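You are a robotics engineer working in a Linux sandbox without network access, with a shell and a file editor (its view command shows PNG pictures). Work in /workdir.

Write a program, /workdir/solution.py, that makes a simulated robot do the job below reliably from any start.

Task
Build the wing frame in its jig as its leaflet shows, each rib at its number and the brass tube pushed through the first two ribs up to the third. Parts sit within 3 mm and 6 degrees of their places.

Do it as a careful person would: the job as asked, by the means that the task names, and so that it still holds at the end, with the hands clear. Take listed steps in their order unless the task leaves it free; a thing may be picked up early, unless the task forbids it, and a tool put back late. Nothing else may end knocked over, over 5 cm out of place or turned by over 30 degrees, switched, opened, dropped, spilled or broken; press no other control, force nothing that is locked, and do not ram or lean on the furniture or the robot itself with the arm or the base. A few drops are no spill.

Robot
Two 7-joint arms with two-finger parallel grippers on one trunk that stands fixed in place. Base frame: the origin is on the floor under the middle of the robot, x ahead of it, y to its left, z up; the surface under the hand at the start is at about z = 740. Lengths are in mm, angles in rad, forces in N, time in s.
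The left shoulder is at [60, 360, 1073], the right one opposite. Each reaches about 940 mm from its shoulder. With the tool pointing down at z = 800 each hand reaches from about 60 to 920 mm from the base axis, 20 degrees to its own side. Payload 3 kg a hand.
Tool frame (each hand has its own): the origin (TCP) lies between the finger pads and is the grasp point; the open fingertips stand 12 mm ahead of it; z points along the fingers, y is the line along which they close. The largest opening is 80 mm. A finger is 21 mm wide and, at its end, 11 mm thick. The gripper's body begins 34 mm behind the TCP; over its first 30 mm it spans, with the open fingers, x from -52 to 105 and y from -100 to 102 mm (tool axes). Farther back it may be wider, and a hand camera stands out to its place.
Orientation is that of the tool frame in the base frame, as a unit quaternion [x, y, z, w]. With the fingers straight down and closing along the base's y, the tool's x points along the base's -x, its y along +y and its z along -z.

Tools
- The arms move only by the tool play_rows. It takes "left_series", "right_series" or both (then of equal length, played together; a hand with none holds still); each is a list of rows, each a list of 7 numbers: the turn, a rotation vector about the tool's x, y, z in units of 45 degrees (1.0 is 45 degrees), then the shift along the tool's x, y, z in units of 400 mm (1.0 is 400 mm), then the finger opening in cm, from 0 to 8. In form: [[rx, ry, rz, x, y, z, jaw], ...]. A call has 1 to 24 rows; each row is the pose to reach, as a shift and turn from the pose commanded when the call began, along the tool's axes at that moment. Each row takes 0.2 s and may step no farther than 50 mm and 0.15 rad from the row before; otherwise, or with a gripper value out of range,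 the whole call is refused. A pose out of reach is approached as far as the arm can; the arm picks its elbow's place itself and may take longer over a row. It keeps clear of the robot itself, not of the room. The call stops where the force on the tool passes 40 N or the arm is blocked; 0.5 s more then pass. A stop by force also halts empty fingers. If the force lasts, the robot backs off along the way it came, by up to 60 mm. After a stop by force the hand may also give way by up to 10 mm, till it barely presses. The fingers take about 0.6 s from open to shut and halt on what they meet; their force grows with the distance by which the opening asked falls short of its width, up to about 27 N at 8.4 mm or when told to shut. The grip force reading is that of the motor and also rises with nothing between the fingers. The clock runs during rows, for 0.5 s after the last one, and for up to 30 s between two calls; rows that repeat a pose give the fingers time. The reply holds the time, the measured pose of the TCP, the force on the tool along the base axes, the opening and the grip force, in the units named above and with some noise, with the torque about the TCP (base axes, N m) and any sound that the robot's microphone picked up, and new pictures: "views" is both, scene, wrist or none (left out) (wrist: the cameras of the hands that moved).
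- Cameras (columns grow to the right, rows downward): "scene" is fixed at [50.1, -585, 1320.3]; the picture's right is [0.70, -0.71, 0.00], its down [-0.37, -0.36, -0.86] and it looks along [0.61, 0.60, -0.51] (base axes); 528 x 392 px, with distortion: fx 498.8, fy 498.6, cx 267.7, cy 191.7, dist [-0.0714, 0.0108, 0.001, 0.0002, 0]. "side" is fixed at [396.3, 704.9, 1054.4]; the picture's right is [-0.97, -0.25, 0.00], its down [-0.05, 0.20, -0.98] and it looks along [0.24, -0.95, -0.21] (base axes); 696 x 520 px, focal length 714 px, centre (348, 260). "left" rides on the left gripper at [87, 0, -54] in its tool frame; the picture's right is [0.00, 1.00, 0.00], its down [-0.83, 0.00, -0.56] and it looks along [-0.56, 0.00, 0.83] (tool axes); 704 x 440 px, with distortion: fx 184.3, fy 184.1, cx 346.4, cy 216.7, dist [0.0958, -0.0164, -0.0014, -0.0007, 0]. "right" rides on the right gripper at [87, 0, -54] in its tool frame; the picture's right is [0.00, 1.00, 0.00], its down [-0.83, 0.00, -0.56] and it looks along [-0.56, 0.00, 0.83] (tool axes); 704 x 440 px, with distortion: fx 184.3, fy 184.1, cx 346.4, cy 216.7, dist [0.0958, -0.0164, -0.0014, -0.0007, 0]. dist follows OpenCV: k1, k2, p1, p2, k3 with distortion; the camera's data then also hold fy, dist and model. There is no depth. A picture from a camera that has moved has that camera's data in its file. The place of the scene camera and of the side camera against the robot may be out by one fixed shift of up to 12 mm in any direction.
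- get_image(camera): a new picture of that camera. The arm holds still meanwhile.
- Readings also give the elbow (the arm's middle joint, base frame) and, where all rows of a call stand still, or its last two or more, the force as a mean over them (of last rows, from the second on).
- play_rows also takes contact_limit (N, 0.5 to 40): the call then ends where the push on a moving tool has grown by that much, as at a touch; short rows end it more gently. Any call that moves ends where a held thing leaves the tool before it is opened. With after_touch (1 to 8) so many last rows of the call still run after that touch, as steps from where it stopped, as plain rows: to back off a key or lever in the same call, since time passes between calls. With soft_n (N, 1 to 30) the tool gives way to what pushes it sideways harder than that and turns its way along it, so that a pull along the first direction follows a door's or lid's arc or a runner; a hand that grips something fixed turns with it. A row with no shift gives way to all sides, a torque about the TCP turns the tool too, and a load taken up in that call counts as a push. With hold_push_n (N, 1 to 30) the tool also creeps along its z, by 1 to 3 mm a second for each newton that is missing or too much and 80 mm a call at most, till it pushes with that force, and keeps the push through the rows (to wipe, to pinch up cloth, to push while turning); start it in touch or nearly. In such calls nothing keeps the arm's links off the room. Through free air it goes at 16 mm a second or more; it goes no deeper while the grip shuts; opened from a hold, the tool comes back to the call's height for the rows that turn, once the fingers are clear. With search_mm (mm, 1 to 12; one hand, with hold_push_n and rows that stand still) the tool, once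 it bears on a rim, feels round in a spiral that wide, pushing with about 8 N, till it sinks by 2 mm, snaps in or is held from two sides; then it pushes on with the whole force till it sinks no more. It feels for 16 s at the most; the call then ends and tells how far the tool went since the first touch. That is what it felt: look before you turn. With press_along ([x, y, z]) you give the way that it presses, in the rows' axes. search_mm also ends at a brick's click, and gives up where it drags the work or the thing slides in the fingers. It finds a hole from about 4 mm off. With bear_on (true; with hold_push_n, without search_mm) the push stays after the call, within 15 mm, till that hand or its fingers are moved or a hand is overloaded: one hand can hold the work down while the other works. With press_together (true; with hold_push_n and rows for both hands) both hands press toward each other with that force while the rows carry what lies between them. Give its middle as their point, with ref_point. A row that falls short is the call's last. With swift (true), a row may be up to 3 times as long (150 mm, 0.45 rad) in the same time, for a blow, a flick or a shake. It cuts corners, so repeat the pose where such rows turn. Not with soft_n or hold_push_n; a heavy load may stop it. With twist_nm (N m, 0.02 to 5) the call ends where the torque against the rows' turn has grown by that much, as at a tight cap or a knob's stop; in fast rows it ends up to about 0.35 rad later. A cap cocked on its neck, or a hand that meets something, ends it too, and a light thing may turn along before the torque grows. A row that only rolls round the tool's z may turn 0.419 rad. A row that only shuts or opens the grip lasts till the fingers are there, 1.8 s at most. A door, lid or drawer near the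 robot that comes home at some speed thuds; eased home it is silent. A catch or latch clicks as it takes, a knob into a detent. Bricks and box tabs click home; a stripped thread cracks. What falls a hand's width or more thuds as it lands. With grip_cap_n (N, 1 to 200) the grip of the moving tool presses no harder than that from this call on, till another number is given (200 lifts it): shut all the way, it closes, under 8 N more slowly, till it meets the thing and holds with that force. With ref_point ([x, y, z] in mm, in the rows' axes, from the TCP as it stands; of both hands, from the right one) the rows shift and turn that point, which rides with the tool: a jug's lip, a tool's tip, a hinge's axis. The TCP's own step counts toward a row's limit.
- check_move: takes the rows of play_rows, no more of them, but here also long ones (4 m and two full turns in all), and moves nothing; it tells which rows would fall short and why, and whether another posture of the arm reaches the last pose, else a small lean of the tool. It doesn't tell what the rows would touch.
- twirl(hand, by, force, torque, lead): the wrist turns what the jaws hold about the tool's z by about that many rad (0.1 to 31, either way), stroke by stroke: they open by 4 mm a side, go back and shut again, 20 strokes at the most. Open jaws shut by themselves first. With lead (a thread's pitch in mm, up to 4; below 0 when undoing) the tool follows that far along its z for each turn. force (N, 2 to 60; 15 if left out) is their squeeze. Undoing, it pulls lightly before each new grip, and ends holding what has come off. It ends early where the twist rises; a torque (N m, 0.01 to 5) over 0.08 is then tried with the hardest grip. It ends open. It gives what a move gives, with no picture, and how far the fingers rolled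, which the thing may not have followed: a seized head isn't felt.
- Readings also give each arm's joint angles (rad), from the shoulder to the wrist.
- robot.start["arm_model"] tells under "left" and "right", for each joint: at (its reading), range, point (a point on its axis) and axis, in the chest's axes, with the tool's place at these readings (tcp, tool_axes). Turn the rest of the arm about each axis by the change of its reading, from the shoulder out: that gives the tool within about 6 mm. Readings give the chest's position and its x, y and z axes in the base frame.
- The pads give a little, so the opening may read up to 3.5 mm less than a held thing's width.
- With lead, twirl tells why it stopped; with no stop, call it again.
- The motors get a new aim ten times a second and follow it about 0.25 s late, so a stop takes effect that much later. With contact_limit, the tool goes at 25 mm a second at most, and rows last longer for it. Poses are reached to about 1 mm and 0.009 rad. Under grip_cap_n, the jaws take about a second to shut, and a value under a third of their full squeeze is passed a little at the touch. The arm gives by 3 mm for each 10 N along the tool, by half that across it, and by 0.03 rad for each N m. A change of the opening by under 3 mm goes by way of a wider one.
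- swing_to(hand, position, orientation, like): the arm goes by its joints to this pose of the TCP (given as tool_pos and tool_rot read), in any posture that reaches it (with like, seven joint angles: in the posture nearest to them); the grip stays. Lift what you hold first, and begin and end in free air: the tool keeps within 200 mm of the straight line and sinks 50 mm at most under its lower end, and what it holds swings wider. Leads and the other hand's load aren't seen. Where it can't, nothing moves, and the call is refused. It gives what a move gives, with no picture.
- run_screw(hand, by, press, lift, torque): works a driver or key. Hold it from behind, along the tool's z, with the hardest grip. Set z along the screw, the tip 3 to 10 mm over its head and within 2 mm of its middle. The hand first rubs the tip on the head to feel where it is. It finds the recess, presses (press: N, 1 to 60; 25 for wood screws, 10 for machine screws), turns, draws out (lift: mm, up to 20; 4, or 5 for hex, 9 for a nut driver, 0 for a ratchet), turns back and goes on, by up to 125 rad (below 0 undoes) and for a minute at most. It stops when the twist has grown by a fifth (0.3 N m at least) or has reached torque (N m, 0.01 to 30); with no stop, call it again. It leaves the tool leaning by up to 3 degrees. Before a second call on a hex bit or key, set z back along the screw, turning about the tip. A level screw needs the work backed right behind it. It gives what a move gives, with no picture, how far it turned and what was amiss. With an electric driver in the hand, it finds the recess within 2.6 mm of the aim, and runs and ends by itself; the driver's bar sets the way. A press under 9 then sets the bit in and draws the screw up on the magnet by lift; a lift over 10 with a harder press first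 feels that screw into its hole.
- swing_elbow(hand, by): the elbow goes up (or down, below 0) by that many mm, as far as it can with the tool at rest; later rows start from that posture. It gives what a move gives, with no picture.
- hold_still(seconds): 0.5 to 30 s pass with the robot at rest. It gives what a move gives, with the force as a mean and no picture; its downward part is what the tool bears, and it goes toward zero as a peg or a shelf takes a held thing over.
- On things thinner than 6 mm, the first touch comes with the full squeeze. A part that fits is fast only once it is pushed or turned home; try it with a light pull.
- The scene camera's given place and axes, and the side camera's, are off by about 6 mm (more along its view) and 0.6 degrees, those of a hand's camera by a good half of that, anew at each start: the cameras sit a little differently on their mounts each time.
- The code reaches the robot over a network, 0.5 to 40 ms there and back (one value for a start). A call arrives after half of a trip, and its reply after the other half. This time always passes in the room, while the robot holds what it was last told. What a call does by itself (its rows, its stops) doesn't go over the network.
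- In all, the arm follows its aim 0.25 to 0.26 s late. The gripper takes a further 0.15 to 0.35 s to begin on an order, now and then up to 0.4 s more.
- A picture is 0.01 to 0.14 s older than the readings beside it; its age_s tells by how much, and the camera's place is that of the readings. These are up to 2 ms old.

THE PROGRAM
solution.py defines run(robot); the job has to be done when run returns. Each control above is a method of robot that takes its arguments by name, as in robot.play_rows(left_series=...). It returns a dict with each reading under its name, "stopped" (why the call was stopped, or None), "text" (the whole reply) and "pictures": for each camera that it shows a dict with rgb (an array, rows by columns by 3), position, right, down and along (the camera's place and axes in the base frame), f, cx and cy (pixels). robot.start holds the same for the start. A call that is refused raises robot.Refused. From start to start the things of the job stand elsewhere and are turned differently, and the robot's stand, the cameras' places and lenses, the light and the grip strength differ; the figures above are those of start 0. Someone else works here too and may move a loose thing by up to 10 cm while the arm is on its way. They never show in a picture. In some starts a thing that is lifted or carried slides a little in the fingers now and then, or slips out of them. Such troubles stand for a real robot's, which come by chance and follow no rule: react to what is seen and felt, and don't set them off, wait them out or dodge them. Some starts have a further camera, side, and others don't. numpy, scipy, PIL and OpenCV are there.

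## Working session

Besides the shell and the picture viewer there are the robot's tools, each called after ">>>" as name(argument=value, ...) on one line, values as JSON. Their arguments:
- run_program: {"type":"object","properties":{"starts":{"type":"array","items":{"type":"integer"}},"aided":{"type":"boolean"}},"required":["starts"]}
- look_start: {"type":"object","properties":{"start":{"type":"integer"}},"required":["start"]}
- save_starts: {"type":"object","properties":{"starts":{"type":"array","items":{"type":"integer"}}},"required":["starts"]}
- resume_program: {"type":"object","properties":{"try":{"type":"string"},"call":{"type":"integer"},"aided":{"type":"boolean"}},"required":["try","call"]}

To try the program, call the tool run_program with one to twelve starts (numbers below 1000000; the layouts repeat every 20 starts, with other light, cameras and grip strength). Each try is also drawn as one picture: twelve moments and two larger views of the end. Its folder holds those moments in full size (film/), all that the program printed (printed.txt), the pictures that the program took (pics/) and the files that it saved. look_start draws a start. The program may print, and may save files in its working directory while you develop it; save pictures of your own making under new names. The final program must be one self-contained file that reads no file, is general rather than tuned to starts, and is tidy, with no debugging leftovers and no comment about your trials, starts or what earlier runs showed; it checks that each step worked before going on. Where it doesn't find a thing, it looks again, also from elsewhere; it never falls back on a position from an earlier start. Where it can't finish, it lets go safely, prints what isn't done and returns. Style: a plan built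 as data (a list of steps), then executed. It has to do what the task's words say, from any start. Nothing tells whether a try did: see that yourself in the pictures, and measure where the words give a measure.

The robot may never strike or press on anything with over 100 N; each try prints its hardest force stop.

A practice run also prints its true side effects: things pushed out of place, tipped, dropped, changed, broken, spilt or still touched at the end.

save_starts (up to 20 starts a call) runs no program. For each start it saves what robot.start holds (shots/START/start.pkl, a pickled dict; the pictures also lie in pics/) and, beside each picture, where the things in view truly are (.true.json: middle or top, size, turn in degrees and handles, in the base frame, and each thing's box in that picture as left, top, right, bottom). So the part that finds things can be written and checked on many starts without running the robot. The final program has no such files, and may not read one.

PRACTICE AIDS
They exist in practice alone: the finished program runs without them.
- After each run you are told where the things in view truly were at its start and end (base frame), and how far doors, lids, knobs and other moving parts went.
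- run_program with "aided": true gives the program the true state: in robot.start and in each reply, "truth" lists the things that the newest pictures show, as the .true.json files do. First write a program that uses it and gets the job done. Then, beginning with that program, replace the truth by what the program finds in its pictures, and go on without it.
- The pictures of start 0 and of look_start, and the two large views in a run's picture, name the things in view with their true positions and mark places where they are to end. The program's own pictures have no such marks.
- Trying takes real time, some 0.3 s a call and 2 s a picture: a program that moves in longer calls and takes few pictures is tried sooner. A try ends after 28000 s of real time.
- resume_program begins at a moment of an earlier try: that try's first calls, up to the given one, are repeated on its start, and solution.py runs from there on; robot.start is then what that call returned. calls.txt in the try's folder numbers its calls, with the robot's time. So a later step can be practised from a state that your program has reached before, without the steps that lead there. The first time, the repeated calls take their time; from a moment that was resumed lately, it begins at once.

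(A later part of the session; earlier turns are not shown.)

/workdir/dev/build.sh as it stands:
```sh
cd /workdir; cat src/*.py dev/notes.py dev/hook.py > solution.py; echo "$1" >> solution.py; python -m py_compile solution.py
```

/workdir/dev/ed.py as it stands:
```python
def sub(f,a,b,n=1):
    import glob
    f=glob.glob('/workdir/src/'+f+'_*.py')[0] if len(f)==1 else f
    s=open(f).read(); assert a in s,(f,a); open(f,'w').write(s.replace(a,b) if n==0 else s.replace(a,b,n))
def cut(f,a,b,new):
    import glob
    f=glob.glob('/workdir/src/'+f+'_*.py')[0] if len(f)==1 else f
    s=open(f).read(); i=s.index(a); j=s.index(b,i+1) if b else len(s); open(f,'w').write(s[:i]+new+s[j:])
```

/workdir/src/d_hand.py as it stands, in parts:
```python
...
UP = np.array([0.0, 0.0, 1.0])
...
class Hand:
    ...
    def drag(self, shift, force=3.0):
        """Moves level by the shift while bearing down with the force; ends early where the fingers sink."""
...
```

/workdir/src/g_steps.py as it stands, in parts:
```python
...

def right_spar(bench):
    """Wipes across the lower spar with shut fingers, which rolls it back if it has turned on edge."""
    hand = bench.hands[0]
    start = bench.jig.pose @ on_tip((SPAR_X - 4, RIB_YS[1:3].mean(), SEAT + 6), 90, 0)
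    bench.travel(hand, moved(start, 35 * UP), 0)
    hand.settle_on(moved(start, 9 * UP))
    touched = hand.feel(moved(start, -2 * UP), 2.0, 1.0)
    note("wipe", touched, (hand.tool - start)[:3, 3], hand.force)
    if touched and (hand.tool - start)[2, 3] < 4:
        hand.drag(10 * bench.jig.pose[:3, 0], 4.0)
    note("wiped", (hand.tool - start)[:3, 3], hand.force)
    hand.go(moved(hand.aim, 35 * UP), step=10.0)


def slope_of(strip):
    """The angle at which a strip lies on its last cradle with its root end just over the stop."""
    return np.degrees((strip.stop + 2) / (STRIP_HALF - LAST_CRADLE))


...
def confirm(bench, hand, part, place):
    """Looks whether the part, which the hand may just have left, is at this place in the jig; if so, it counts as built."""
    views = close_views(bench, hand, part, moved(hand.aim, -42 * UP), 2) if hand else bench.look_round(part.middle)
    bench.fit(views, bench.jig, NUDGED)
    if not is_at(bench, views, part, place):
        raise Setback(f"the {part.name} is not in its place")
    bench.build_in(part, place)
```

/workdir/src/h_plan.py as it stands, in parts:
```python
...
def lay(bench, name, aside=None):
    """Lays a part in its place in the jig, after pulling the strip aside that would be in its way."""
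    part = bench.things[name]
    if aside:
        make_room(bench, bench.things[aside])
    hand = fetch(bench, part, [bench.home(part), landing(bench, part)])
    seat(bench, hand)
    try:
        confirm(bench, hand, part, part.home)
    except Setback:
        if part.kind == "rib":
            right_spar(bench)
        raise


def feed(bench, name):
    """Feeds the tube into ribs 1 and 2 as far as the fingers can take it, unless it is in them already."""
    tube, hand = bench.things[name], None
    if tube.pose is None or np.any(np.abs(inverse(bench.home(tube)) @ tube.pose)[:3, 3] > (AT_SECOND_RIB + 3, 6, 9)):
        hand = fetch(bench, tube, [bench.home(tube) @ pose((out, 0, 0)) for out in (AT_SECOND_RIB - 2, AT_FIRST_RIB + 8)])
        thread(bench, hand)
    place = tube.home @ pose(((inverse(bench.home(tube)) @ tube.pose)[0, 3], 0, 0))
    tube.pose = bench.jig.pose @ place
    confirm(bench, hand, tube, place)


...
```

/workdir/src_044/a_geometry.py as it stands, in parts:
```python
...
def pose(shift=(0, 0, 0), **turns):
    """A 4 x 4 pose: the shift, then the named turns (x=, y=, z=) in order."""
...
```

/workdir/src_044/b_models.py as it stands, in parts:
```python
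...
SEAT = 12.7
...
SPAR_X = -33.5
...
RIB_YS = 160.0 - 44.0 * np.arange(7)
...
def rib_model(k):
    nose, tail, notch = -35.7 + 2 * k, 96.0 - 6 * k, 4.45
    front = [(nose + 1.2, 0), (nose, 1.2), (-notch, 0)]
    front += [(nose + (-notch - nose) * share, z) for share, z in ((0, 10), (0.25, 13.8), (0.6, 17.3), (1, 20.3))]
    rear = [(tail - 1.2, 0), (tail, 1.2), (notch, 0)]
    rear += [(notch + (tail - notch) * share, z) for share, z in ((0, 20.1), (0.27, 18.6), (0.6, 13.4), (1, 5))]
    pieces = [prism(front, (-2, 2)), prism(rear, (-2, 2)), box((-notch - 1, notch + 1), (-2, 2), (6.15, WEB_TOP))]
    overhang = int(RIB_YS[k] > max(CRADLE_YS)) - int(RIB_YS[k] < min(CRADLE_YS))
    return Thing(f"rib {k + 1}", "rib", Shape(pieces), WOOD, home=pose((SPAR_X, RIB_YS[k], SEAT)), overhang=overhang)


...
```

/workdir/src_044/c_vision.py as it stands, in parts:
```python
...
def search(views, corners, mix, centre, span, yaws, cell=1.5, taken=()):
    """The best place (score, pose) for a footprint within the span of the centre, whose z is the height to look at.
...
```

```bash
cd /workdir; cat src/d_hand.py; cat dev/notes.py dev/hook.py dev/log.sh dev/ed.py
```

```text
# ---------------------------------------------------------------- the hands

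DOWN = pose(y=180)
CAMERA = np.array([87.0, 0.0, -54.0])
WIDE = 80.0
UP = np.array([0.0, 0.0, 1.0])
# Where a part is passed from one hand to the other.
EXCHANGE = np.array([520.0, 0.0, 960.0])


def tool_pose(place, yaw=0.0, lean=0.0, roll=0.0):
    """Fingers down. At yaw 0 the camera is on the robot's side; lean points the fingers away from it."""
    return pose(place, z=yaw, y=-lean, x=roll) @ DOWN


def camera_pose(place, yaw=0.0, lean=0.0, roll=0.0):
    """The tool's pose that puts its camera at the place."""
    return tool_pose(place, yaw, lean, roll) @ pose(-CAMERA)


class Hand:
    """One arm with its gripper and camera."""

    def __init__(self, robot, side):
        self.robot, self.side = robot, side
        self.sign = 1 if side == "left" else -1
        self.shoulder = np.array([60.0, 360.0 * self.sign, 1073.0])
        self.rest = tool_pose((600, 560 * self.sign, 1000))
        self.offer = tool_pose(EXCHANGE, -35 * self.sign, 0, -45 * self.sign)
        self.mount_error = np.eye(4)
        # What it holds, that part's pose in the tool's frame, and its pose where it was picked up.
        self.load = self.hold = self.origin = None
        self.read(robot.start)
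        self.aim, self.jaw, self.first_joints = self.tool, WIDE, self.joints

    def read(self, reply):
        self.tool = pose(reply[f"{self.side}_tool_pos"])
        self.tool[:3, :3] = Rotation.from_quat(reply[f"{self.side}_tool_rot"]).as_matrix()
        self.gap, self.joints = reply[f"{self.side}_finger_gap"], list(reply[f"{self.side}_joint angles"])
        self.force = np.array(reply.get(f"{self.side}_mean force", reply[f"{self.side}_ft_force"]), float)
        if self.load:
            self.load.pose = self.tool @ self.hold

    def look(self):
        return View(self, self.robot.get_image(camera=self.side)["pictures"][self.side])

    def bearing(self, place):
        """The direction from the shoulder to the place."""
        return np.degrees(np.arctan2(*(place - self.shoulder)[1::-1]))

    def yaw(self, tool):
        """The tool's yaw, counted within the wrist's travel, and how far that is from the travel's middle."""
        axes = tool @ DOWN
        yaw = np.degrees(np.arctan2(axes[1, 0] - axes[0, 1], axes[0, 0] + axes[1, 1]))
        middle = self.bearing(tool[:3, 3]) - 45 * self.sign
        off = (yaw - middle + 180) % 360 - 180
        return middle + off, abs(off)

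    def spare_reach(self, tool):
        """How many mm the arm has to spare at this pose; below 0 it is out of reach."""
        out = apply(tool, (0, 0, -207)) - self.shoulder
        along = out @ tool[:3, 2]
        stretch = np.hypot(np.linalg.norm(out - along * tool[:3, 2]) - 88, along)
        return min(713 - stretch, stretch - 260, 4 * (148 - self.yaw(tool)[1]))

    def path(self, start, end, step=40.0, ease=True):
        """Poses for rows from start to end, turning the way that the wrist allows."""
        yaws = self.yaw(start)[0], self.yaw(end)[0]
        tilts = [pose(z=-yaw) @ moved(tool, -tool[:3, 3]) for yaw, tool in zip(yaws, (start, end))]
        turn = np.radians(abs(yaws[1] - yaws[0])) + np.linalg.norm(untwist(inverse(tilts[0]) @ tilts[1])[3:])
        shift = end[:3, 3] - start[:3, 3]
        rows = max(np.linalg.norm(shift) / step, turn / min(0.13, step / 150))
        count = int(max(1.5 * rows, np.sqrt(20 * rows)) if ease else rows) + 1
        shares = np.arange(1, count + 1) / count
        shares = shares ** 2 * (3 - 2 * shares) if ease else shares
        return [pose(start[:3, 3] + shift * share, z=np.interp(share, (0, 1), yaws)) @ between(*tilts, share)
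                for share in shares]

    def rows(self, tools):
        steps = [untwist(inverse(self.aim) @ tool) for tool in tools]
        return {f"{self.side}_series": [[*map(float, step[3:] / (np.pi / 4)), *map(float, step[:3] / 400), self.jaw / 10]
                                        for step in steps]}

    def can_go(self, *stops):
        """Asks the robot whether the arm would get through these poses."""
        legs = [self.path(start, end, ease=False) for start, end in zip((self.aim, *stops), stops)]
        tools = [tool for leg in legs for tool in leg[::-(len(leg) * len(legs) // 24 + 1)][::-1]]
        reply = self.robot.check_move(**self.rows(tools))
        note("can_go", self.side, reply["text"])
        return f"{self.side} hand would fall short" not in reply

    def play(self, tools, jaw=None, **options):
        """Runs through the poses, one to a row; tells whether a touch stopped it."""
        self.jaw = self.jaw if jaw is None else float(np.clip(jaw, 0, WIDE))
        for first in range(0, len(tools), 24):
            batch = tools[first:first + 24]
            reply = self.robot.play_rows(**self.rows(batch), **options)
            self.read(reply)
            stopped, miss = reply["stopped"], untwist(inverse(batch[-1]) @ self.tool)
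            if stopped and "left the tool" in stopped and self.load:
                self.load.forget()
                self.load.tumbled, self.load = True, None
            elif stopped and "contact_limit" in options:
                start, way = self.aim[:3, 3], (batch[-1] - self.aim)[:3, 3]
                self.aim = between(self.aim, batch[-1], (self.tool[:3, 3] - start) @ way / max(way @ way, 1e-6))
                return True
            if stopped or "hold_push_n" not in options and max(np.linalg.norm(miss[:3]) / 12, np.linalg.norm(miss[3:]) / 0.08) > 1:
                self.aim = self.tool
                note("SHORT", batch[-1], self.tool, self.spare_reach(batch[-1]), reply["text"].split("\n")[0], reply[f"{self.side}_joint angles"])
                raise Setback(f"the {self.side} hand {stopped}") if stopped else OutOfReach(f"the {self.side} hand fell short")
            self.aim = batch[-1]
        return False

    def go(self, *stops, jaw=None, step=40.0):
        tools = [self.aim]
        for stop in stops:
            if not np.allclose(stop, tools[-1], atol=1e-3):
                tools += self.path(tools[-1], stop, step)
        self.play(tools[1:] + tools[-1:], jaw)
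        # Rows count from the robot's own aim, which the readings show only roughly.
        self.aim = between(self.aim, self.tool, 0.3)

    def unwind(self):
        """Swings the arm back to its first posture if its shoulder has wound round, which would shorten its reach."""
        if abs(self.joints[0] - self.first_joints[0]) > 1.8:
            note("UNWIND", self.joints)
            with contextlib.suppress(self.robot.Refused):
                self.read(self.robot.swing_to(hand=self.side, position=self.aim[:3, 3].tolist(), like=self.first_joints,
                                              orientation=Rotation.from_matrix(self.aim[:3, :3]).as_quat().tolist()))
                self.aim = self.tool
            note("UNWOUND", self.joints, self.tool)

    def settle_on(self, goal, tolerance=0.35):
        """Corrects the pose until the readings show it at the goal."""
        self.go(goal, step=12.0)
        for _ in range(10):
            miss = untwist(inverse(goal) @ self.tool)
            if np.hypot(*miss[:2]) < tolerance and abs(miss[2]) < 2 * tolerance and np.abs(miss[3:]).max() < tolerance / 100:
                break
            self.aim = between(self.aim, self.tool, 0.5)
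            self.play([goal])

    def feel(self, goal, limit=2.0, step=0.8):
        """Moves slowly toward the goal; tells whether it touched something on the way."""
        return self.play(self.path(self.aim, goal, step, ease=False), contact_limit=limit)

    def work_up_to(self, goal, limit, step):
        """Feels its way to the goal, and goes on after a touch while it gains ground; tells whether it got there."""
        left = np.inf
        for _ in range(5):
            if not self.feel(goal, limit, step):
                return True
            left, before = np.linalg.norm((goal - self.tool)[:3, 3]), left
            note("touch", left, self.force)
            if left > before - 0.6:
                break
        return False

    def bear(self, tools, way, force, **options):
        """Runs through the poses while creeping along the way to keep up that force."""
        self.play(tools, hold_push_n=force, press_along=[*map(float, way @ self.aim[:3, :3])], **options)
        self.aim = self.tool

    def press(self, way, force, far, enough=np.inf):
        """Creeps along the way, giving to the sides, till that force holds it up; tells whether it did so soon enough.

        It also ends as soon as it feels a resistance of more than enough.
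        """
        start = self.tool
        while (self.tool - start)[:3, 3] @ way < far:
            before = self.tool
            self.bear([self.aim] * 4, way, force, soft_n=1)
            note("press", (self.tool - start)[:3, 3], self.force)
            if np.linalg.norm((self.tool - before)[:3, 3]) < 0.25 or -self.force @ way > enough:
                return True
        return False

    def drag(self, shift, force=3.0):
        """Moves level by the shift while bearing down with the force; ends early where the fingers sink."""
        start = self.tool
        for stop in self.path(start, moved(start, shift), 9.0, ease=False):
            sunk = (self.tool - start)[2, 3]
            note("drag", (self.tool - start)[:3, 3], self.force)
            if sunk < -2.5:
                break
            self.bear(self.path(self.aim, moved(stop, sunk * UP), 1.5, ease=False), -UP, force)

    def set_jaw(self, opening, **options):
        self.play([self.aim] * 3, opening, **options)
        if self.gap < self.jaw - 1:
            note("SLOW JAW", self.gap, self.jaw)
            self.play([self.aim] * 3)


import warnings; warnings.filterwarnings("ignore", "Gimbal")
import time as _time
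_T0 = _time.time()
def _fmt(a):
    if isinstance(a, np.ndarray) and a.shape == (4, 4):
        return "[%.2f %.2f %.2f | %.2f %.2f %.2f]" % (*a[:3, 3], *Rotation.from_matrix(a[:3, :3]).as_euler("ZYX", degrees=True)[::-1])
    if isinstance(a, (np.ndarray, list, tuple)):
        return "(" + " ".join(_fmt(b) for b in a) + ")"
    if isinstance(a, (float, np.floating)):
        return "%.2f" % a
    return str(a)
LOG = open("log.txt", "w")
QUIET = set()
def note(*a):
    if str(a[0]) not in QUIET:
        print("%4.0f #%d" % (_time.time() - _T0, CALLS[0]), *map(_fmt, a), file=LOG, flush=True)
CALLS = [0]
def describe(g, source):
    e = Rotation.from_matrix((inverse(g.hold) @ DOWN)[:3, :3]).as_euler('ZYX', degrees=True); r = 0 if source is None else np.degrees(np.linalg.norm(untwist(inverse(source) @ g.tool @ g.hold)[3:]))
    if g.makeshift or abs(e[2]) > 1: return '%s MAKESHIFT %s w%.1f r%.0f o%.0f c%.0f' % (g.hand.side[0].upper(), _fmt(inverse(g.hold) @ DOWN), g.width, r, g.opening, g.cost)
    return '%s%s x%.0f z%.1f l%.0f r%.0f o%.0f c%.0f%s' % (g.hand.side[0].upper(), 'f' if abs(e[0]) > 90 else '', *inverse(g.hold)[[0, 2], 3], -e[1], r, g.opening, g.cost, '' if g.rest is None else ' REST')
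def describe_push(p):
    e = Rotation.from_matrix((p.start @ DOWN)[:3, :3]).as_euler('ZYX', degrees=True)
    return '%s:%s y%.0f l%.0f by(%.0f %.0f)' % ('drag' if p.on_top else 'rake', p.hand.side[0].upper(), e[0], -e[1], *p.shift[:2])
QUIET.add("fit?")
def dump(bench, part, views, near, rough):
    import pickle
    if not os.path.exists("log.txt") or os.getcwd().endswith("/dev"): return
    vs = lambda l: [dict({k: v for k, v in w.__dict__.items() if k not in ("hand", "classes", "rgb")}, rgb=w.rgb.astype(np.uint8), side=w.hand.side) for w in l]
    pickle.dump(dict(part=part.name, last=part.last_pose, rough=rough, views=vs(views), near=vs(near), truth=SEEN.get(part.name), mat=bench.mat,
                     poses={n: t.pose for n, t in bench.things.items()}, built=[t.name for t in bench.built], tumbled=[t.name for t in bench.things.values() if t.tumbled],
                     hands=[dict(aim=h.aim, tool=h.tool, gap=h.gap, jaw=h.jaw, mount_error=h.mount_error, hold=None, origin=None, load=None) for h in bench.hands]), open("hunt_%d.pkl" % CALLS[0], "wb"))
import os


import pickle, traceback
SEEN = {}; BENCH = []
ALIAS = {"wing jig": "jig", "brass joiner tube": "tube", **{o + " rib": f"rib {k + 1}" for k, o in enumerate("first second third fourth fifth sixth seventh".split())}}
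def watch(truth):
    truth = truth["things"] if isinstance(truth, dict) else truth
    B = BENCH[0]
    for t in truth:
        if "centre" not in t: continue
        name = ALIAS.get(t["name"], t["name"].replace("balsa ", "")); c = np.array(t["centre"], float)
        mid = lambda th: apply(th.pose, (th.shape.low + th.shape.high) / 2)
        if name == "spruce spar":
            if B.things["lower spar"].pose is None or B.things["upper spar"].pose is None: continue
            name = min(("lower spar", "upper spar"), key=lambda n: np.linalg.norm(mid(B.things[n]) - c))
        th = B.things.get(name); old = SEEN.get(name); new = np.r_[c, t.get("yaw", 0), t.get("tilt", 0)]
        held = any(h.load is th for h in B.hands) and th is not None
        if held: note("T-held", name, (c - mid(th)) @ th.pose[:3, :3], new[3:])
        elif old is not None and (np.linalg.norm(old[:3] - c) > 2.5 or abs(old[4] - new[4]) > 2): note("T-moved", name, old, new)
        else:
            if old is not None: continue
        SEEN[name] = new
class Spy:
    def __init__(self, robot): self.r = robot; self.start = robot.start; self.Refused = robot.Refused
    def __getattr__(self, name):
        f = getattr(self.r, name)
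        def g(**k):
            CALLS[0] += 1
            rep = f(**k)
            if rep.get("stopped") and "as much as was asked" not in rep["stopped"]: note("stopped", rep["stopped"])
            if "sound" in rep["text"].lower() or "heard" in rep["text"].lower(): note("SOUND", [l for l in rep["text"].split("\n") if "sound" in l.lower() or "heard" in l.lower()])
            if rep.get("truth") and name == "get_image":
                try: watch(rep["truth"])
                except Exception as e: note("watch failed", e)
            return rep
        return g
def save(bench, tag):
    st = dict(poses={n: t.pose for n, t in bench.things.items()}, built=[t.name for t in bench.built], places=list(bench.built.values()), calls=CALLS[0], mat=bench.mat,
              hands=[dict(aim=h.aim, tool=h.tool, gap=h.gap, jaw=h.jaw, mount_error=h.mount_error, hold=h.hold, origin=h.origin, load=h.load and h.load.name) for h in bench.hands])
    pickle.dump(st, open("state_%d.pkl" % CALLS[0], "wb")); note("STATE", tag)
def restore(robot, path):
    st = pickle.load(open(path, "rb")); spy = Spy(robot)
    spy.start = {f'{s}_{k}': v for s in ('left', 'right') for k, v in dict(tool_pos=[0, 0, 0], tool_rot=[0, 1, 0, 0], finger_gap=80, ft_force=[0, 0, 0], **{"joint angles": [0, 0, 0, 2.3, 0, 0.9, 0]}).items()}
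    bench = Bench(spy); CALLS[0] = st["calls"]; bench.calibrated = True
    bench.mat = st.get("mat", box((500, 998), (-450, st["poses"]["jig"][1, 3] + 413), (740,)))
    for n, p in st["poses"].items(): bench.things[n].pose = p
    bench.built = dict(zip([bench.things[n] for n in st["built"]], st.get("places") or [bench.things[n].home for n in st["built"]]))
    for h, d in zip(bench.hands, st["hands"]):
        h.__dict__.update(d); h.load = d["load"] and bench.things[d["load"]]
    return bench
_seat = seat
def seat(bench, hand):
    save(bench, "seat " + hand.load.name); return _seat(bench, hand)
_carry_out = carry_out
def carry_out(bench, step):
    if step.action is lay and bench.things[step.arguments[0]] in bench.built: return True
    if bench.calibrated: save(bench, step.words)
    return _carry_out(bench, step)
RESUME = None; main = None
def run(robot):
    bench = restore(robot, RESUME) if RESUME else Bench(Spy(robot))
    BENCH.append(bench)
    if main:
        try:
            if not RESUME: bench.survey()
            main(bench)
        except Exception: note(traceback.format_exc())
        return
    undone = list(itertools.dropwhile(lambda step: carry_out(bench, step), PLAN))
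    stand_clear(bench)
    note("UNDONE", [s.words for s in undone]); print("UNDONE", len(undone))
# usage: log.sh run [pattern to drop]
cut -c1-${W:-170} /workdir/runs/$1/log.txt | grep -v -E "^ *[0-9]+ #[0-9]+ (${2:-spot|fit|face})"
def sub(f,a,b,n=1):
    import glob
    f=glob.glob('/workdir/src/'+f+'_*.py')[0] if len(f)==1 else f
    s=open(f).read(); assert a in s,(f,a); open(f,'w').write(s.replace(a,b) if n==0 else s.replace(a,b,n))
def cut(f,a,b,new):
    import glob
    f=glob.glob('/workdir/src/'+f+'_*.py')[0] if len(f)==1 else f
    s=open(f).read(); i=s.index(a); j=s.index(b,i+1) if b else len(s); open(f,'w').write(s[:i]+new+s[j:])
```

```bash
cd /workdir; cat src/f_grip.py; cat dev/x8.py dev/x6.py
```

```text
# ---------------------------------------------------------------- choosing grips

@dataclass(frozen=True)
class Handling:
    """How a kind of part is gripped. spots: (along, height) in its frame, the best first."""
    spots: tuple
    rolls: tuple
    lean_cost: float
    force: float


HANDLING = {
    "block": Handling(((-3, 15), (-3, 18), (-17, 18), (10, 15), (-24, 18)), (0, 5, -5), 0.3, 12),
    "strip": Handling(((-56.3, 9.5), (-12.3, 9.5), (-98, 9.5), (75.7, 9.5)), (0, 3, -3, 6, -6, 9, -9, 12, -12), 0.3, 20),
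    "rib": Handling(((19.5, 19.5),), (0, 8, -8, 16, -16, 24, -24), 0.3, 20),
    "tube": Handling(((18, 2), (16.5, 2), (24, 2), (18, 9), (24, 9), (30, 9), (8, 9), (0, 9)), (0, 5, -5), 1.0, 20),
}
LEANS = (0, 8, -8, 16, -16, 24, -24)
# The room that is wished for between each finger and the part on the way down, the least first.
PLAYS = (0.7, 1.2, 1.6, 2.5, 4.0, 6.0)
# How much wider than the part the fingers open to let go of it, and to take it from the other hand.
RELEASE, RECEIVE = 4.0, 20.0


@dataclass
class Grip:
    """hold: the part's pose in the tool's frame.

    Not every grip can take the part to its place: it may have to be set down at a rest for a better one or,
    from a makeshift grip, be passed to the other hand.
    """
    hand: Hand
    hold: np.ndarray
    width: float
    cost: float = 0.0
    rest: np.ndarray = None
    makeshift: bool = False
    tool: np.ndarray = None
    opening: float = 0.0


@dataclass
class Push:
    """Fingers that go to start and move a part by the shift: from behind it, or by bearing on its top."""
    hand: Hand
    start: np.ndarray
    shift: np.ndarray
    opening: float
    on_top: bool


@dataclass
class Route:
    """How a part is taken: by the grip from the source pose, after a push by the shift if need be, then down the rungs."""
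    cost: float
    source: np.ndarray
    grip: Grip
    shift: np.ndarray = None
    push: Push = None
    rungs: list = ()


def width_of(part):
    return part.shape.high[1] - part.shape.low[1]


def serves(bench, part, hand, tool, stations):
    """Whether the hand, standing like the tool in the part's frame, can bring the part to all the stations."""
    releasing = gripper_shape(round(width_of(part) + RELEASE))
    return (all(hand.spare_reach(station @ tool) > 3 for station in stations)
            and all(bench.fits(releasing, station @ tool, 0.8, part) for station in stations))


def grips_for(bench, part, goals):
    """The ways to hold the part that serve one of the goals: (cost, stations, rest), the best first."""
    handling, grips = HANDLING[part.kind], []
    for hand, (rank, (along, height)), flip, lean in itertools.product(
            bench.hands, enumerate(handling.spots), (0, 180), LEANS):
        tool = tool_pose((along, 0, height), flip, lean)
        for cost, stations, rest in goals:
            if serves(bench, part, hand, tool, stations):
                cost += 2.5 * rank + flip / 45 + handling.lean_cost * abs(lean) + 12 * (part.overhang == -hand.sign)
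                grips.append(Grip(hand, inverse(tool), width_of(part), cost, rest))
                break
    return grips


def spots_along(part, count, inset):
    return np.linspace(part.shape.low[0] + inset, part.shape.high[0] - inset, count)


def clasps(bench, part, tool, cost):
    """Makeshift grips by either hand standing about like the tool in the part's frame; none if it would slip off."""
    points = apply(inverse(tool), part.shape.points)
    abreast = points[np.abs(points[:, 0]) < 9]
    within = abreast[abreast[:, 2] < 11.3, 1]
    if len(within) < 4 or np.ptp(within) < 0.85 * np.ptp(abreast[:, 1]):
        return []
    hold, width = moved(inverse(tool), (0, -(within.min() + within.max()) / 2, 0)), np.ptp(within)
    if distance(gripper_shape(round(width + RECEIVE)), np.eye(4), part.shape, hold, 3) < 3:
        return []
    return [Grip(hand, hold, width, cost, makeshift=True) for hand in bench.hands]


def makeshift_grips(bench, part):
    """Grips from above on a part that lies any way up."""
    grips = []
    for turn in (turn for turn in range(0, 360, 90) if (part.pose @ pose(x=turn))[2, 2] > 0.6):
        points = apply(pose(x=-turn), part.shape.points)
        for along, depth, lean, flip in itertools.product(
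                spots_along(part, 11, 12), (12, 8, 6, 4.6, 3.8, 3, 2.3), (0, 15, -15, 30, -30), (0, 180)):
            top = points[np.abs(points[:, 0] - along) < 9, 2].max()
            grips += clasps(bench, part, pose(x=turn) @ on_tip((along, 0, top - depth), flip, lean),
                            0.1 * abs(along) + 30 / depth + abs(lean) * (0.2 + 1 / depth))
    return grips


def meeting(first, second, margin=10):
    """How two hands can have their grips on a part at once: the turn of their wrists and its pose, or None."""
    ends = [grip.hand.offer @ grip.hold for grip in (first, second)]
    if first.hand is second.hand or angle_between(*ends) > 120:
        return None
    place = between(*ends, 0.5)
    tools = [place @ inverse(grip.hold) for grip in (first, second)]
    shapes = [gripper_shape(round(grip.width + RECEIVE)) for grip in (first, second)]
    if min(tool[0, 2] for tool in tools) < -0.75 or distance(shapes[0], tools[0], shapes[1], tools[1], margin) < margin:
        return None
    return angle_between(*ends) / 2, moved(place, EXCHANGE - (tools[0] + tools[1])[:3, 3] / 2)


def ladder(bench, part, goals):
    """Three rungs of grips: the goals, those from which one handover leads to a goal, and those that need two."""
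    spares, rungs = [], [goals]
    for along, lean, flip in itertools.product(spots_along(part, 7, 6), range(0, 360, 45), (0, 180)):
        spares += clasps(bench, part, tool_pose((along, 0, part.shape.middle[2]), flip, lean), 0.1 * abs(along))
    for _ in range(2):
        rungs.append([spare for spare in spares if any(meeting(spare, grip) for grip in rungs[-1])])
    return rungs


def handovers(giver, rungs):
    """Ways to pass the held part on down the ladder, the shortest first: the next grip and the part's pose."""
    for rung in rungs:
        options = [(grip, *met) for grip in rung if (met := meeting(Grip(giver, giver.hold, giver.gap), grip))]
        for grip, _, place in sorted(options, key=lambda option: option[0].cost + 0.3 * option[1])[:8]:
            yield grip, place


def free_spot(bench, hand):
    """A pose in which the held part can be left on the mat, upright if the hand can hold it so."""
    part, lying = hand.load, np.eye(4) if hand.hold[2, 2] < -0.8 else DOWN @ hand.hold
    lowest = min(apply(lying, part.shape.corners)[:, 2].min(),
                 apply(lying @ inverse(hand.hold), gripper_shape(round(hand.gap)).corners)[:, 2].min())
    for margin, x, y, yaw in itertools.product((25, 10, 3), range(400, 800, 15), range(-300, 450, 25), (0, 90, -90)):
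        spot = pose((x, y, TABLE + 1 - lowest), z=yaw) @ lying
        if (outside(apply(spot, part.shape.corners), bench.mat).max() < -8
                and bench.is_free(hand, spot @ inverse(hand.hold), hand.gap + RELEASE, margin)):
            return moved(spot, -UP)
    raise Setback(f"there is no room to put the {part.name} down")


def best_grip(bench, part, source, grips, surcharge=lambda grip: 0):
    """The best of the grips for which there is room when the part lies at the source, or None."""
    half, options = part.shape.high[2] / 2, []
    for grip, roll in itertools.product(grips, HANDLING[part.kind].rolls):
        tool = source @ pose((0, 0, half), x=roll) @ moved(inverse(grip.hold), (0, 0, -half))
        spare = grip.hand.spare_reach(tool)
        if spare > 3:
            options.append(replace(grip, tool=tool, cost=grip.cost + 0.8 * abs(roll) + 0.3 * max(0, 25 - spare),
                                   opening=grip.width + 2 * half * np.sin(np.radians(abs(roll)))))
    best, least = None, np.inf
    for grip in sorted(options, key=lambda option: option.cost):
        if least < grip.cost + 20 / PLAYS[-1]:
            break
        plays = list(itertools.takewhile(lambda play: bench.fits(
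            gripper_shape(round(grip.opening + 2 * play)), grip.tool, min(0.7 * play, 3.0), part), PLAYS))
        cost = grip.cost + 20 / plays[-1] if plays else np.inf
        if cost < least and (cost := cost + surcharge(grip)) < least:
            best, least = replace(grip, opening=grip.opening + 2 * plays[-1], cost=cost), cost
    return best


def has_room(bench, part, push, margin):
    stops = [moved(push.start, push.shift * share) for share in np.linspace(0, 1, 6)]
    return (min(push.hand.spare_reach(stops[0]), push.hand.spare_reach(stops[-1])) > 3 * margin
            and all(bench.fits(gripper_shape(round(push.opening)), stop, margin, part) for stop in stops))


def on_tip(place, yaw, lean):
    """The tool's pose that has the lowest edge of its fingertips at the place."""
    return tool_pose(place, yaw, lean) @ pose((-10.9 * np.sign(lean), 0, -12))


def rakes(bench, strip, shift, leans):
    """Ways to pull a strip sideways with the open fingers behind it."""
    side, half = np.sign(shift @ strip.pose[:3, 1]), width_of(strip) / 2
    for lean, facing, hand, along, level in itertools.product(leans, (1, -1), bench.hands, (-25, 25, 0), (-1, 3, 5, 7)):
        def tool_at(back):
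            return on_tip((along, -side * back, level), -90 * side * facing, lean * facing)
        if level < strip.shape.high[2] - 2 and hand.spare_reach(strip.pose @ tool_at(half + 4)) > 3:
            touch = next(back for back in np.arange(half + 8, -half, -0.5)
                         if distance(gripper_shape(round(WIDE)), tool_at(back - 0.5), strip.shape, np.eye(4), 1) <= 0)
            if touch > 0.7 * half:
                yield Push(hand, strip.pose @ tool_at(touch + 2), shift + 2 * unit(shift), WIDE, False)


def drags(bench, part, shift):
    """Ways to slide a part with the fingertips on its top. Narrow strips would roll over."""
    def top_at(x, y):
        above = apply(part.pose, (x, y, 0)) + 100 * UP
        return above - UP * part.shape.hit(apply(inverse(part.pose), above), -UP[None] @ part.pose[:3, :3])[0]

    across, along = (heading(part.pose) + np.array(turns) for turns in ((90, -90), (0, 180)))
    if part.kind == "block":
        for lean, hand in itertools.product((0, 10, -10, 20, -20, 28, -28, 35, -35), bench.hands):
            outward = hand.bearing(part.middle)
            yield from (Push(hand, on_tip(top_at(-8, -2), yaw, lean), shift, 0, True)
                        for yaw in (outward, outward + 180, *across, *along))
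    elif part.kind == "strip" and width_of(part) > 10:
        for lean, hand, x, yaw in itertools.product((10, -10, 20, -20, 24, -24), bench.hands, (0, -75, 75), across):
            yield Push(hand, on_tip(top_at(x, 0), yaw, lean), shift, 30, True)
    elif part.kind == "tube":
        for hand, aside, yaw in itertools.product(bench.hands, (0, 2, -2, 4, -4), across):
            yield Push(hand, on_tip(top_at(0, 0), yaw, 0) @ pose((aside, 0, 0)), shift, 0, True)


def choose_push(bench, part, shift):
    """A way to move the part by the shift that has not been tried yet, or None."""
    ways = drags(bench, part, shift)
    if part.kind == "strip":
        ways = itertools.chain(rakes(bench, part, shift, (1e-3, 8, 16, 20, 25)), ways, rakes(bench, part, shift, (35, 45)))
    fresh = (push for push in ways if not bench.has_tried(push.start))
    return next((push for margin, pushes in zip((2.5, 1.0), itertools.tee(fresh))
                 for push in pushes if has_room(bench, part, push, margin)), None)


def free_shifts(bench, part, way, step, far):
    """The shifts along the way by which the part can slide without meeting anything."""
    def overhang(shift):
        return max(0, outside(apply(part.pose, part.shape.corners) + shift, bench.mat).max())

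    def is_clear(shift):
        return bench.fits(part.shape, moved(part.pose, shift + 1.8 * UP), 1, part) and overhang(shift) <= overhang(0)
    return list(itertools.takewhile(is_clear, (way * length for length in np.arange(step, far, step))))


def forward(strip):
    """The level direction across the strip that points toward the robot."""
    return unit(strip.pose[:3, 1] * (1, 1, 0)) * -np.sign(strip.pose[0, 1])


def shifts_for(bench, part):
    """The shifts by which the part could be pushed to a better place, the shortest first."""
    shifts = []
    if part.kind == "strip":
        shifts = free_shifts(bench, part, forward(part), 4, 60)[1:]
    elif part.kind == "block":
        for angle in range(75, 286, 15):
            shifts += free_shifts(bench, part, pose(z=angle)[:3, 0], 12, 125)
    elif part.kind == "tube" and part.pose[2, 3] < TABLE + 6:
        for end, veer in itertools.product((0, 180), (0, 3, -3, 6, -6)):
            shifts += free_shifts(bench, part, pose(z=heading(part.pose) + end + veer)[:3, 0], 15, 170)
    return sorted(shifts, key=np.linalg.norm)


def rests_for(bench, part):
    """Where the part can be set down for a new grip."""
    rests = []
    if part.kind == "block":
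        rests = [bench.jig.pose @ pose((x, y + aside, SEAT + RIB_CRADLE), z=turn)
                 for y in RIB_YS[1:4] for turn, x, aside in ((0, -13, -1.5), (180, -25, 1.5))]
    elif part.kind == "tube":
        rests = [bench.rack.pose @ pose((-48, y, 22), z=turn) for turn in (90, -90) for y in (0, -8, 8)]
    return [rest for rest in rests if bench.fits(part.shape, moved(rest, 1.8 * UP), 0.3, part)]


def lies_of(part, where):
    """The poses in which the part looks the same as in this one."""
    return [where, where @ pose(z=180)] if part.kind == "tube" else [where]


def can_rise(bench, part, source):
    """Whether no other part hangs over the part when it lies at the source; built ones may stand close beside it."""
    return all(distance(part.shape, moved(source, up * UP), other.shape, other.pose, 1) > (-2.2 if other in bench.built else -0.8)
               for other in bench.known(part) if other.kind != "fixture" for up in (5, 10, 15, 22))


def proper_grips(bench, part, stations):
    """The grips that take the part to the stations, at once or by way of a rest."""
    direct = grips_for(bench, part, [(0, stations, None)])
    goals = []
    for rest in rests_for(bench, part):
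        onward = [best_grip(bench, part, lie, direct) for lie in lies_of(part, rest)]
        if any(onward):
            goals.append((6 + min(grip.cost for grip in onward if grip), [rest], rest))
    return direct + grips_for(bench, part, sorted(goals, key=lambda goal: goal[0]))


def awkward_route(bench, part, stations, goals):
    """A way to take a tumbled part by a makeshift grip, which either happens to do or is passed on; or None."""
    def will_do(grip):
        return grip.hold[2, 2] < -0.8 and serves(bench, part, grip.hand, inverse(grip.hold), stations)

    def surcharge(grip):
        costs = (12 + 8 * count for count, rung in enumerate(rungs) if any(meeting(grip, onward) for onward in rung))
        return 0 if will_do(grip) else next(costs, np.inf)

    rungs = ladder(bench, part, goals)
    grip = best_grip(bench, part, part.pose, makeshift_grips(bench, part), surcharge)
    return grip and Route(grip.cost + 10, part.pose, replace(grip, makeshift=not will_do(grip)), rungs=rungs)


def choose_route(bench, part, stations):
    """The least awkward way to take the part to the stations, or None."""
    grips = proper_grips(bench, part, stations)
    routes = []
    for shift in [np.zeros(3)] + shifts_for(bench, part):
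        effort = 9 * shift.any() + 0.08 * np.linalg.norm(shift)
        if routes and min(route.cost for route in routes) < effort + 6:
            break
        for source in lies_of(part, moved(part.pose, shift)):
            if grip := can_rise(bench, part, source) and best_grip(bench, part, source, grips):
                routes.append(Route(grip.cost + effort, source, grip, shift if shift.any() else None))
    if part.tumbled and not any(route.cost < 25 and route.shift is None for route in routes):
        routes += filter(None, [awkward_route(bench, part, stations, grips)])
    for route in sorted(routes, key=lambda route: route.cost):
        route.push = None if route.shift is None else choose_push(bench, part, route.shift)
        if route.push or route.shift is None:
            note("route", part.name, route.cost, describe(route.grip, route.source), route.push and describe_push(route.push))
            return route
    return None
def main(bench):
    """Catches rib 2 on the spar on purpose."""
    for step in (PLAN[1], PLAN[2], PLAN[5]): assert carry_out(bench, step)
    rib = bench.things["rib 2"]
    hand = fetch(bench, rib, [bench.home(rib)])
    bench.travel(hand, moved(bench.home(rib) @ inverse(hand.hold), 32 * UP)); check_hold(bench, hand)
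    def trial(along, careful):
        goal = bench.home(rib); h = lambda: (hand.tool - goal @ inverse(hand.hold))[2, 3]
        hand.settle_on(moved(goal @ pose((along, 0, 0)), 14 * UP) @ inverse(hand.hold))
        if careful: hand.press(-UP, 3.0, 17, enough=1.2)
        first = h()
        if not careful or not ON_SPAR[0] < h() < ON_SPAR[1]: hand.press(-UP, 4.5, h() + 3)
        end = h(); f = hand.force; x = (inverse(goal) @ rib.pose)[0, 3]
        hand.go(moved(hand.aim, (22 - h()) * UP), step=10.0)
        seen = replace(bench.things["rib 1"]); share = fit([hand.look()], seen, IN_PLACE, bench.known(bench.things["rib 1"]))
        note("TRIAL", careful, along, "first", first, "end", end, "x", x, f, "rib1", share, inverse(bench.home(seen)) @ seen.pose)
        return 1.1 < end < 3.2
    for careful in (True, False):
        for along in (0.7, 1.0, 1.3, 1.6, 1.9, -1.0, -1.4, 1.1, 1.4):
            if trial(along, careful) and trial(0, False): note("ROLLED", careful, along); break
        else: continue
        break
    seat(bench, hand)
    try: confirm(bench, hand, rib, rib.home); note("FINE")
    except Setback: pass
    right_spar(bench)
    bench.built.pop(rib, None)
    try: confirm(bench, None, rib, rib.home); note("RIGHTED")
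    except Setback: note("STILL WRONG")
    stand_clear(bench)
import random
DROP = "DROPLIST".split(","); LAST = LASTSTEP
def main(bench):
    rnd = random.Random(int(bench.jig.pose[0, 3] * 1000))
    for step in PLAN[1:LAST]:
        part = bench.things[step.arguments[0]] if step.arguments else None
        if part and part not in bench.built and (part.name in DROP or part.kind in DROP):
            try:
                if len(step.arguments) > 1: make_room(bench, bench.things[step.arguments[1]])
                goal = bench.home(part) @ pose((96 * (part.kind == "tube"), 0, 0))
                hand = fetch(bench, part, [goal])
                up = moved(hand.aim, max(0, 835 - hand.aim[2, 3]) * UP); over = goal @ inverse(hand.hold); over[2, 3] = 835
                tools = hand.path(hand.aim, up) + hand.path(up, over); k = 1 + int((len(tools) - 1) * rnd.random() ** 1.5)
                hand.play(tools[:k]); hand.load = None; part.forget(); part.tumbled = True
                hand.set_jaw(hand.gap + 4); note("DROPPED", part.name, part.last_pose)
            except Exception as e:
                note("SETBACK", e, traceback.format_exc()); stand_clear(bench)
        ok = carry_out(bench, step); note("RESULT", step.words, ok); print("RESULT", step.words, ok)
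        if not ok and part.kind != "strip": break
    stand_clear(bench)
TRIES = 4
```

```bash
cd /workdir; ls runs | tail -30 | tr '\n' ' '; cat > dev/t75.py <<'E'
import glob,re,numpy as np
rows=[]
for f in sorted(glob.glob('/workdir/runs/04[0-4]_*/log.txt')):
    cur=None
    for l in open(f):
        m=re.search(r'STATE seat (.*)',l)
        if m: cur=m.group(1).strip()
        m=re.search(r' poke (\S+) (\S+) (\d+) \[(\S+) (\S+) (\S+) \| (\S+) (\S+) (\S+)\] \((\S+) (\S+) (\S+)\)',l)
        if m and cur and cur.startswith('rib'):
            rows.append((f.split('/')[3],cur,*map(float,m.groups())))
print(len(rows))
for k in range(1,8):
    a=np.array([r[2:] for r in rows if r[1]==f'rib {k}'])
    first=a[(a[:,0]==0)&(a[:,1]==0)]
    ok=first[first[:,5]<3.2]
    print(k,len(a),len(first),len(ok),'x %.2f±%.2f y %.2f±%.2f z %.2f±%.2f fx %.2f±%.2f'%tuple(v for c in (3,4,5,9) for v in (ok[:,c].mean(),ok[:,c].std())))
for r in rows:
    if r[7]>3.2 or r[2] or r[3]: print(r)
E
python dev/t75.py
```

```text
042_start9 043_start100 043_start101 043_start102 043_start103 043_start104 043_start105 043_start106 043_start107 043_start108 043_start109 044_start110 044_start111 044_start112 044_start113 044_start114 044_start115 044_start116 044_start117 044_start118 044_start119 045_start119 046_start11 046_start119 046_start15 046_start2 046_start3 046_start5 046_start7 046_start9 176
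1 25 25 25 x 0.03±0.28 y 0.05±0.39 z 0.22±0.93 fx -0.20±0.57
2 30 30 30 x 0.05±0.41 y 0.06±0.38 z 0.44±0.89 fx -0.19±0.54
3 24 24 24 x -0.01±0.44 y 0.06±0.35 z 0.11±0.37 fx -0.44±0.49
4 24 24 24 x -0.04±0.41 y 0.11±0.28 z 0.09±0.50 fx -0.34±0.54
5 24 24 24 x 0.07±0.50 y 0.09±0.26 z 0.20±0.25 fx -0.36±0.56
6 25 25 24 x 0.20±0.45 y 0.07±0.33 z -0.06±0.28 fx -0.36±0.60
7 24 24 24 x 0.17±0.37 y 0.06±0.25 z 0.03±0.63 fx -0.28±0.62
('044_start113', 'rib 6', 0.0, 0.0, 14.0, 0.4, -0.17, 5.6, 0.08, 0.34, 0.08, -0.77, 1.01, 4.26)
```

```bash
cd /workdir/dev; cat > e6.py <<'E'
from ed import *
sub('b','home=pose((SPAR_X, RIB_YS[k], SEAT)), overhang=overhang)','home=home, overhang=overhang)')
sub('b','    overhang = int(RIB_YS[k] > max','    home = pose((SPAR_X - 0.3, RIB_YS[k], SEAT))\n    overhang = int(RIB_YS[k] > max')
cut('g','def right_spar','def slope_of','')
cut('h','    try:\n        confirm(bench, hand, part, part.home)','def feed','    confirm(bench, hand, part, part.home)\n\n\n')
sub('d','def drag(self, shift, force=3.0):\n        """Moves level by the shift while bearing down with the force; ends early where the fingers sink."""','def drag(self, shift):\n        """Moves level by the shift while bearing down lightly; ends early where the fingers sink."""')
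sub('d','1.5, ease=False), -UP, force)','1.5, ease=False), -UP, 3.0)')
E
PYTHONPATH=. python e6.py; cd ..; sh dev/build.sh ''; grep -n "right_spar" src/*; sed -n '/^def lay/,/^def feed/p' src/h_plan.py; cp -r src src_047
```

```text
def lay(bench, name, aside=None):
    """Lays a part in its place in the jig, after pulling the strip aside that would be in its way."""
    part = bench.things[name]
    if aside:
        make_room(bench, bench.things[aside])
    hand = fetch(bench, part, [bench.home(part), landing(bench, part)])
    seat(bench, hand)
    confirm(bench, hand, part, part.home)


def feed(bench, name):
```

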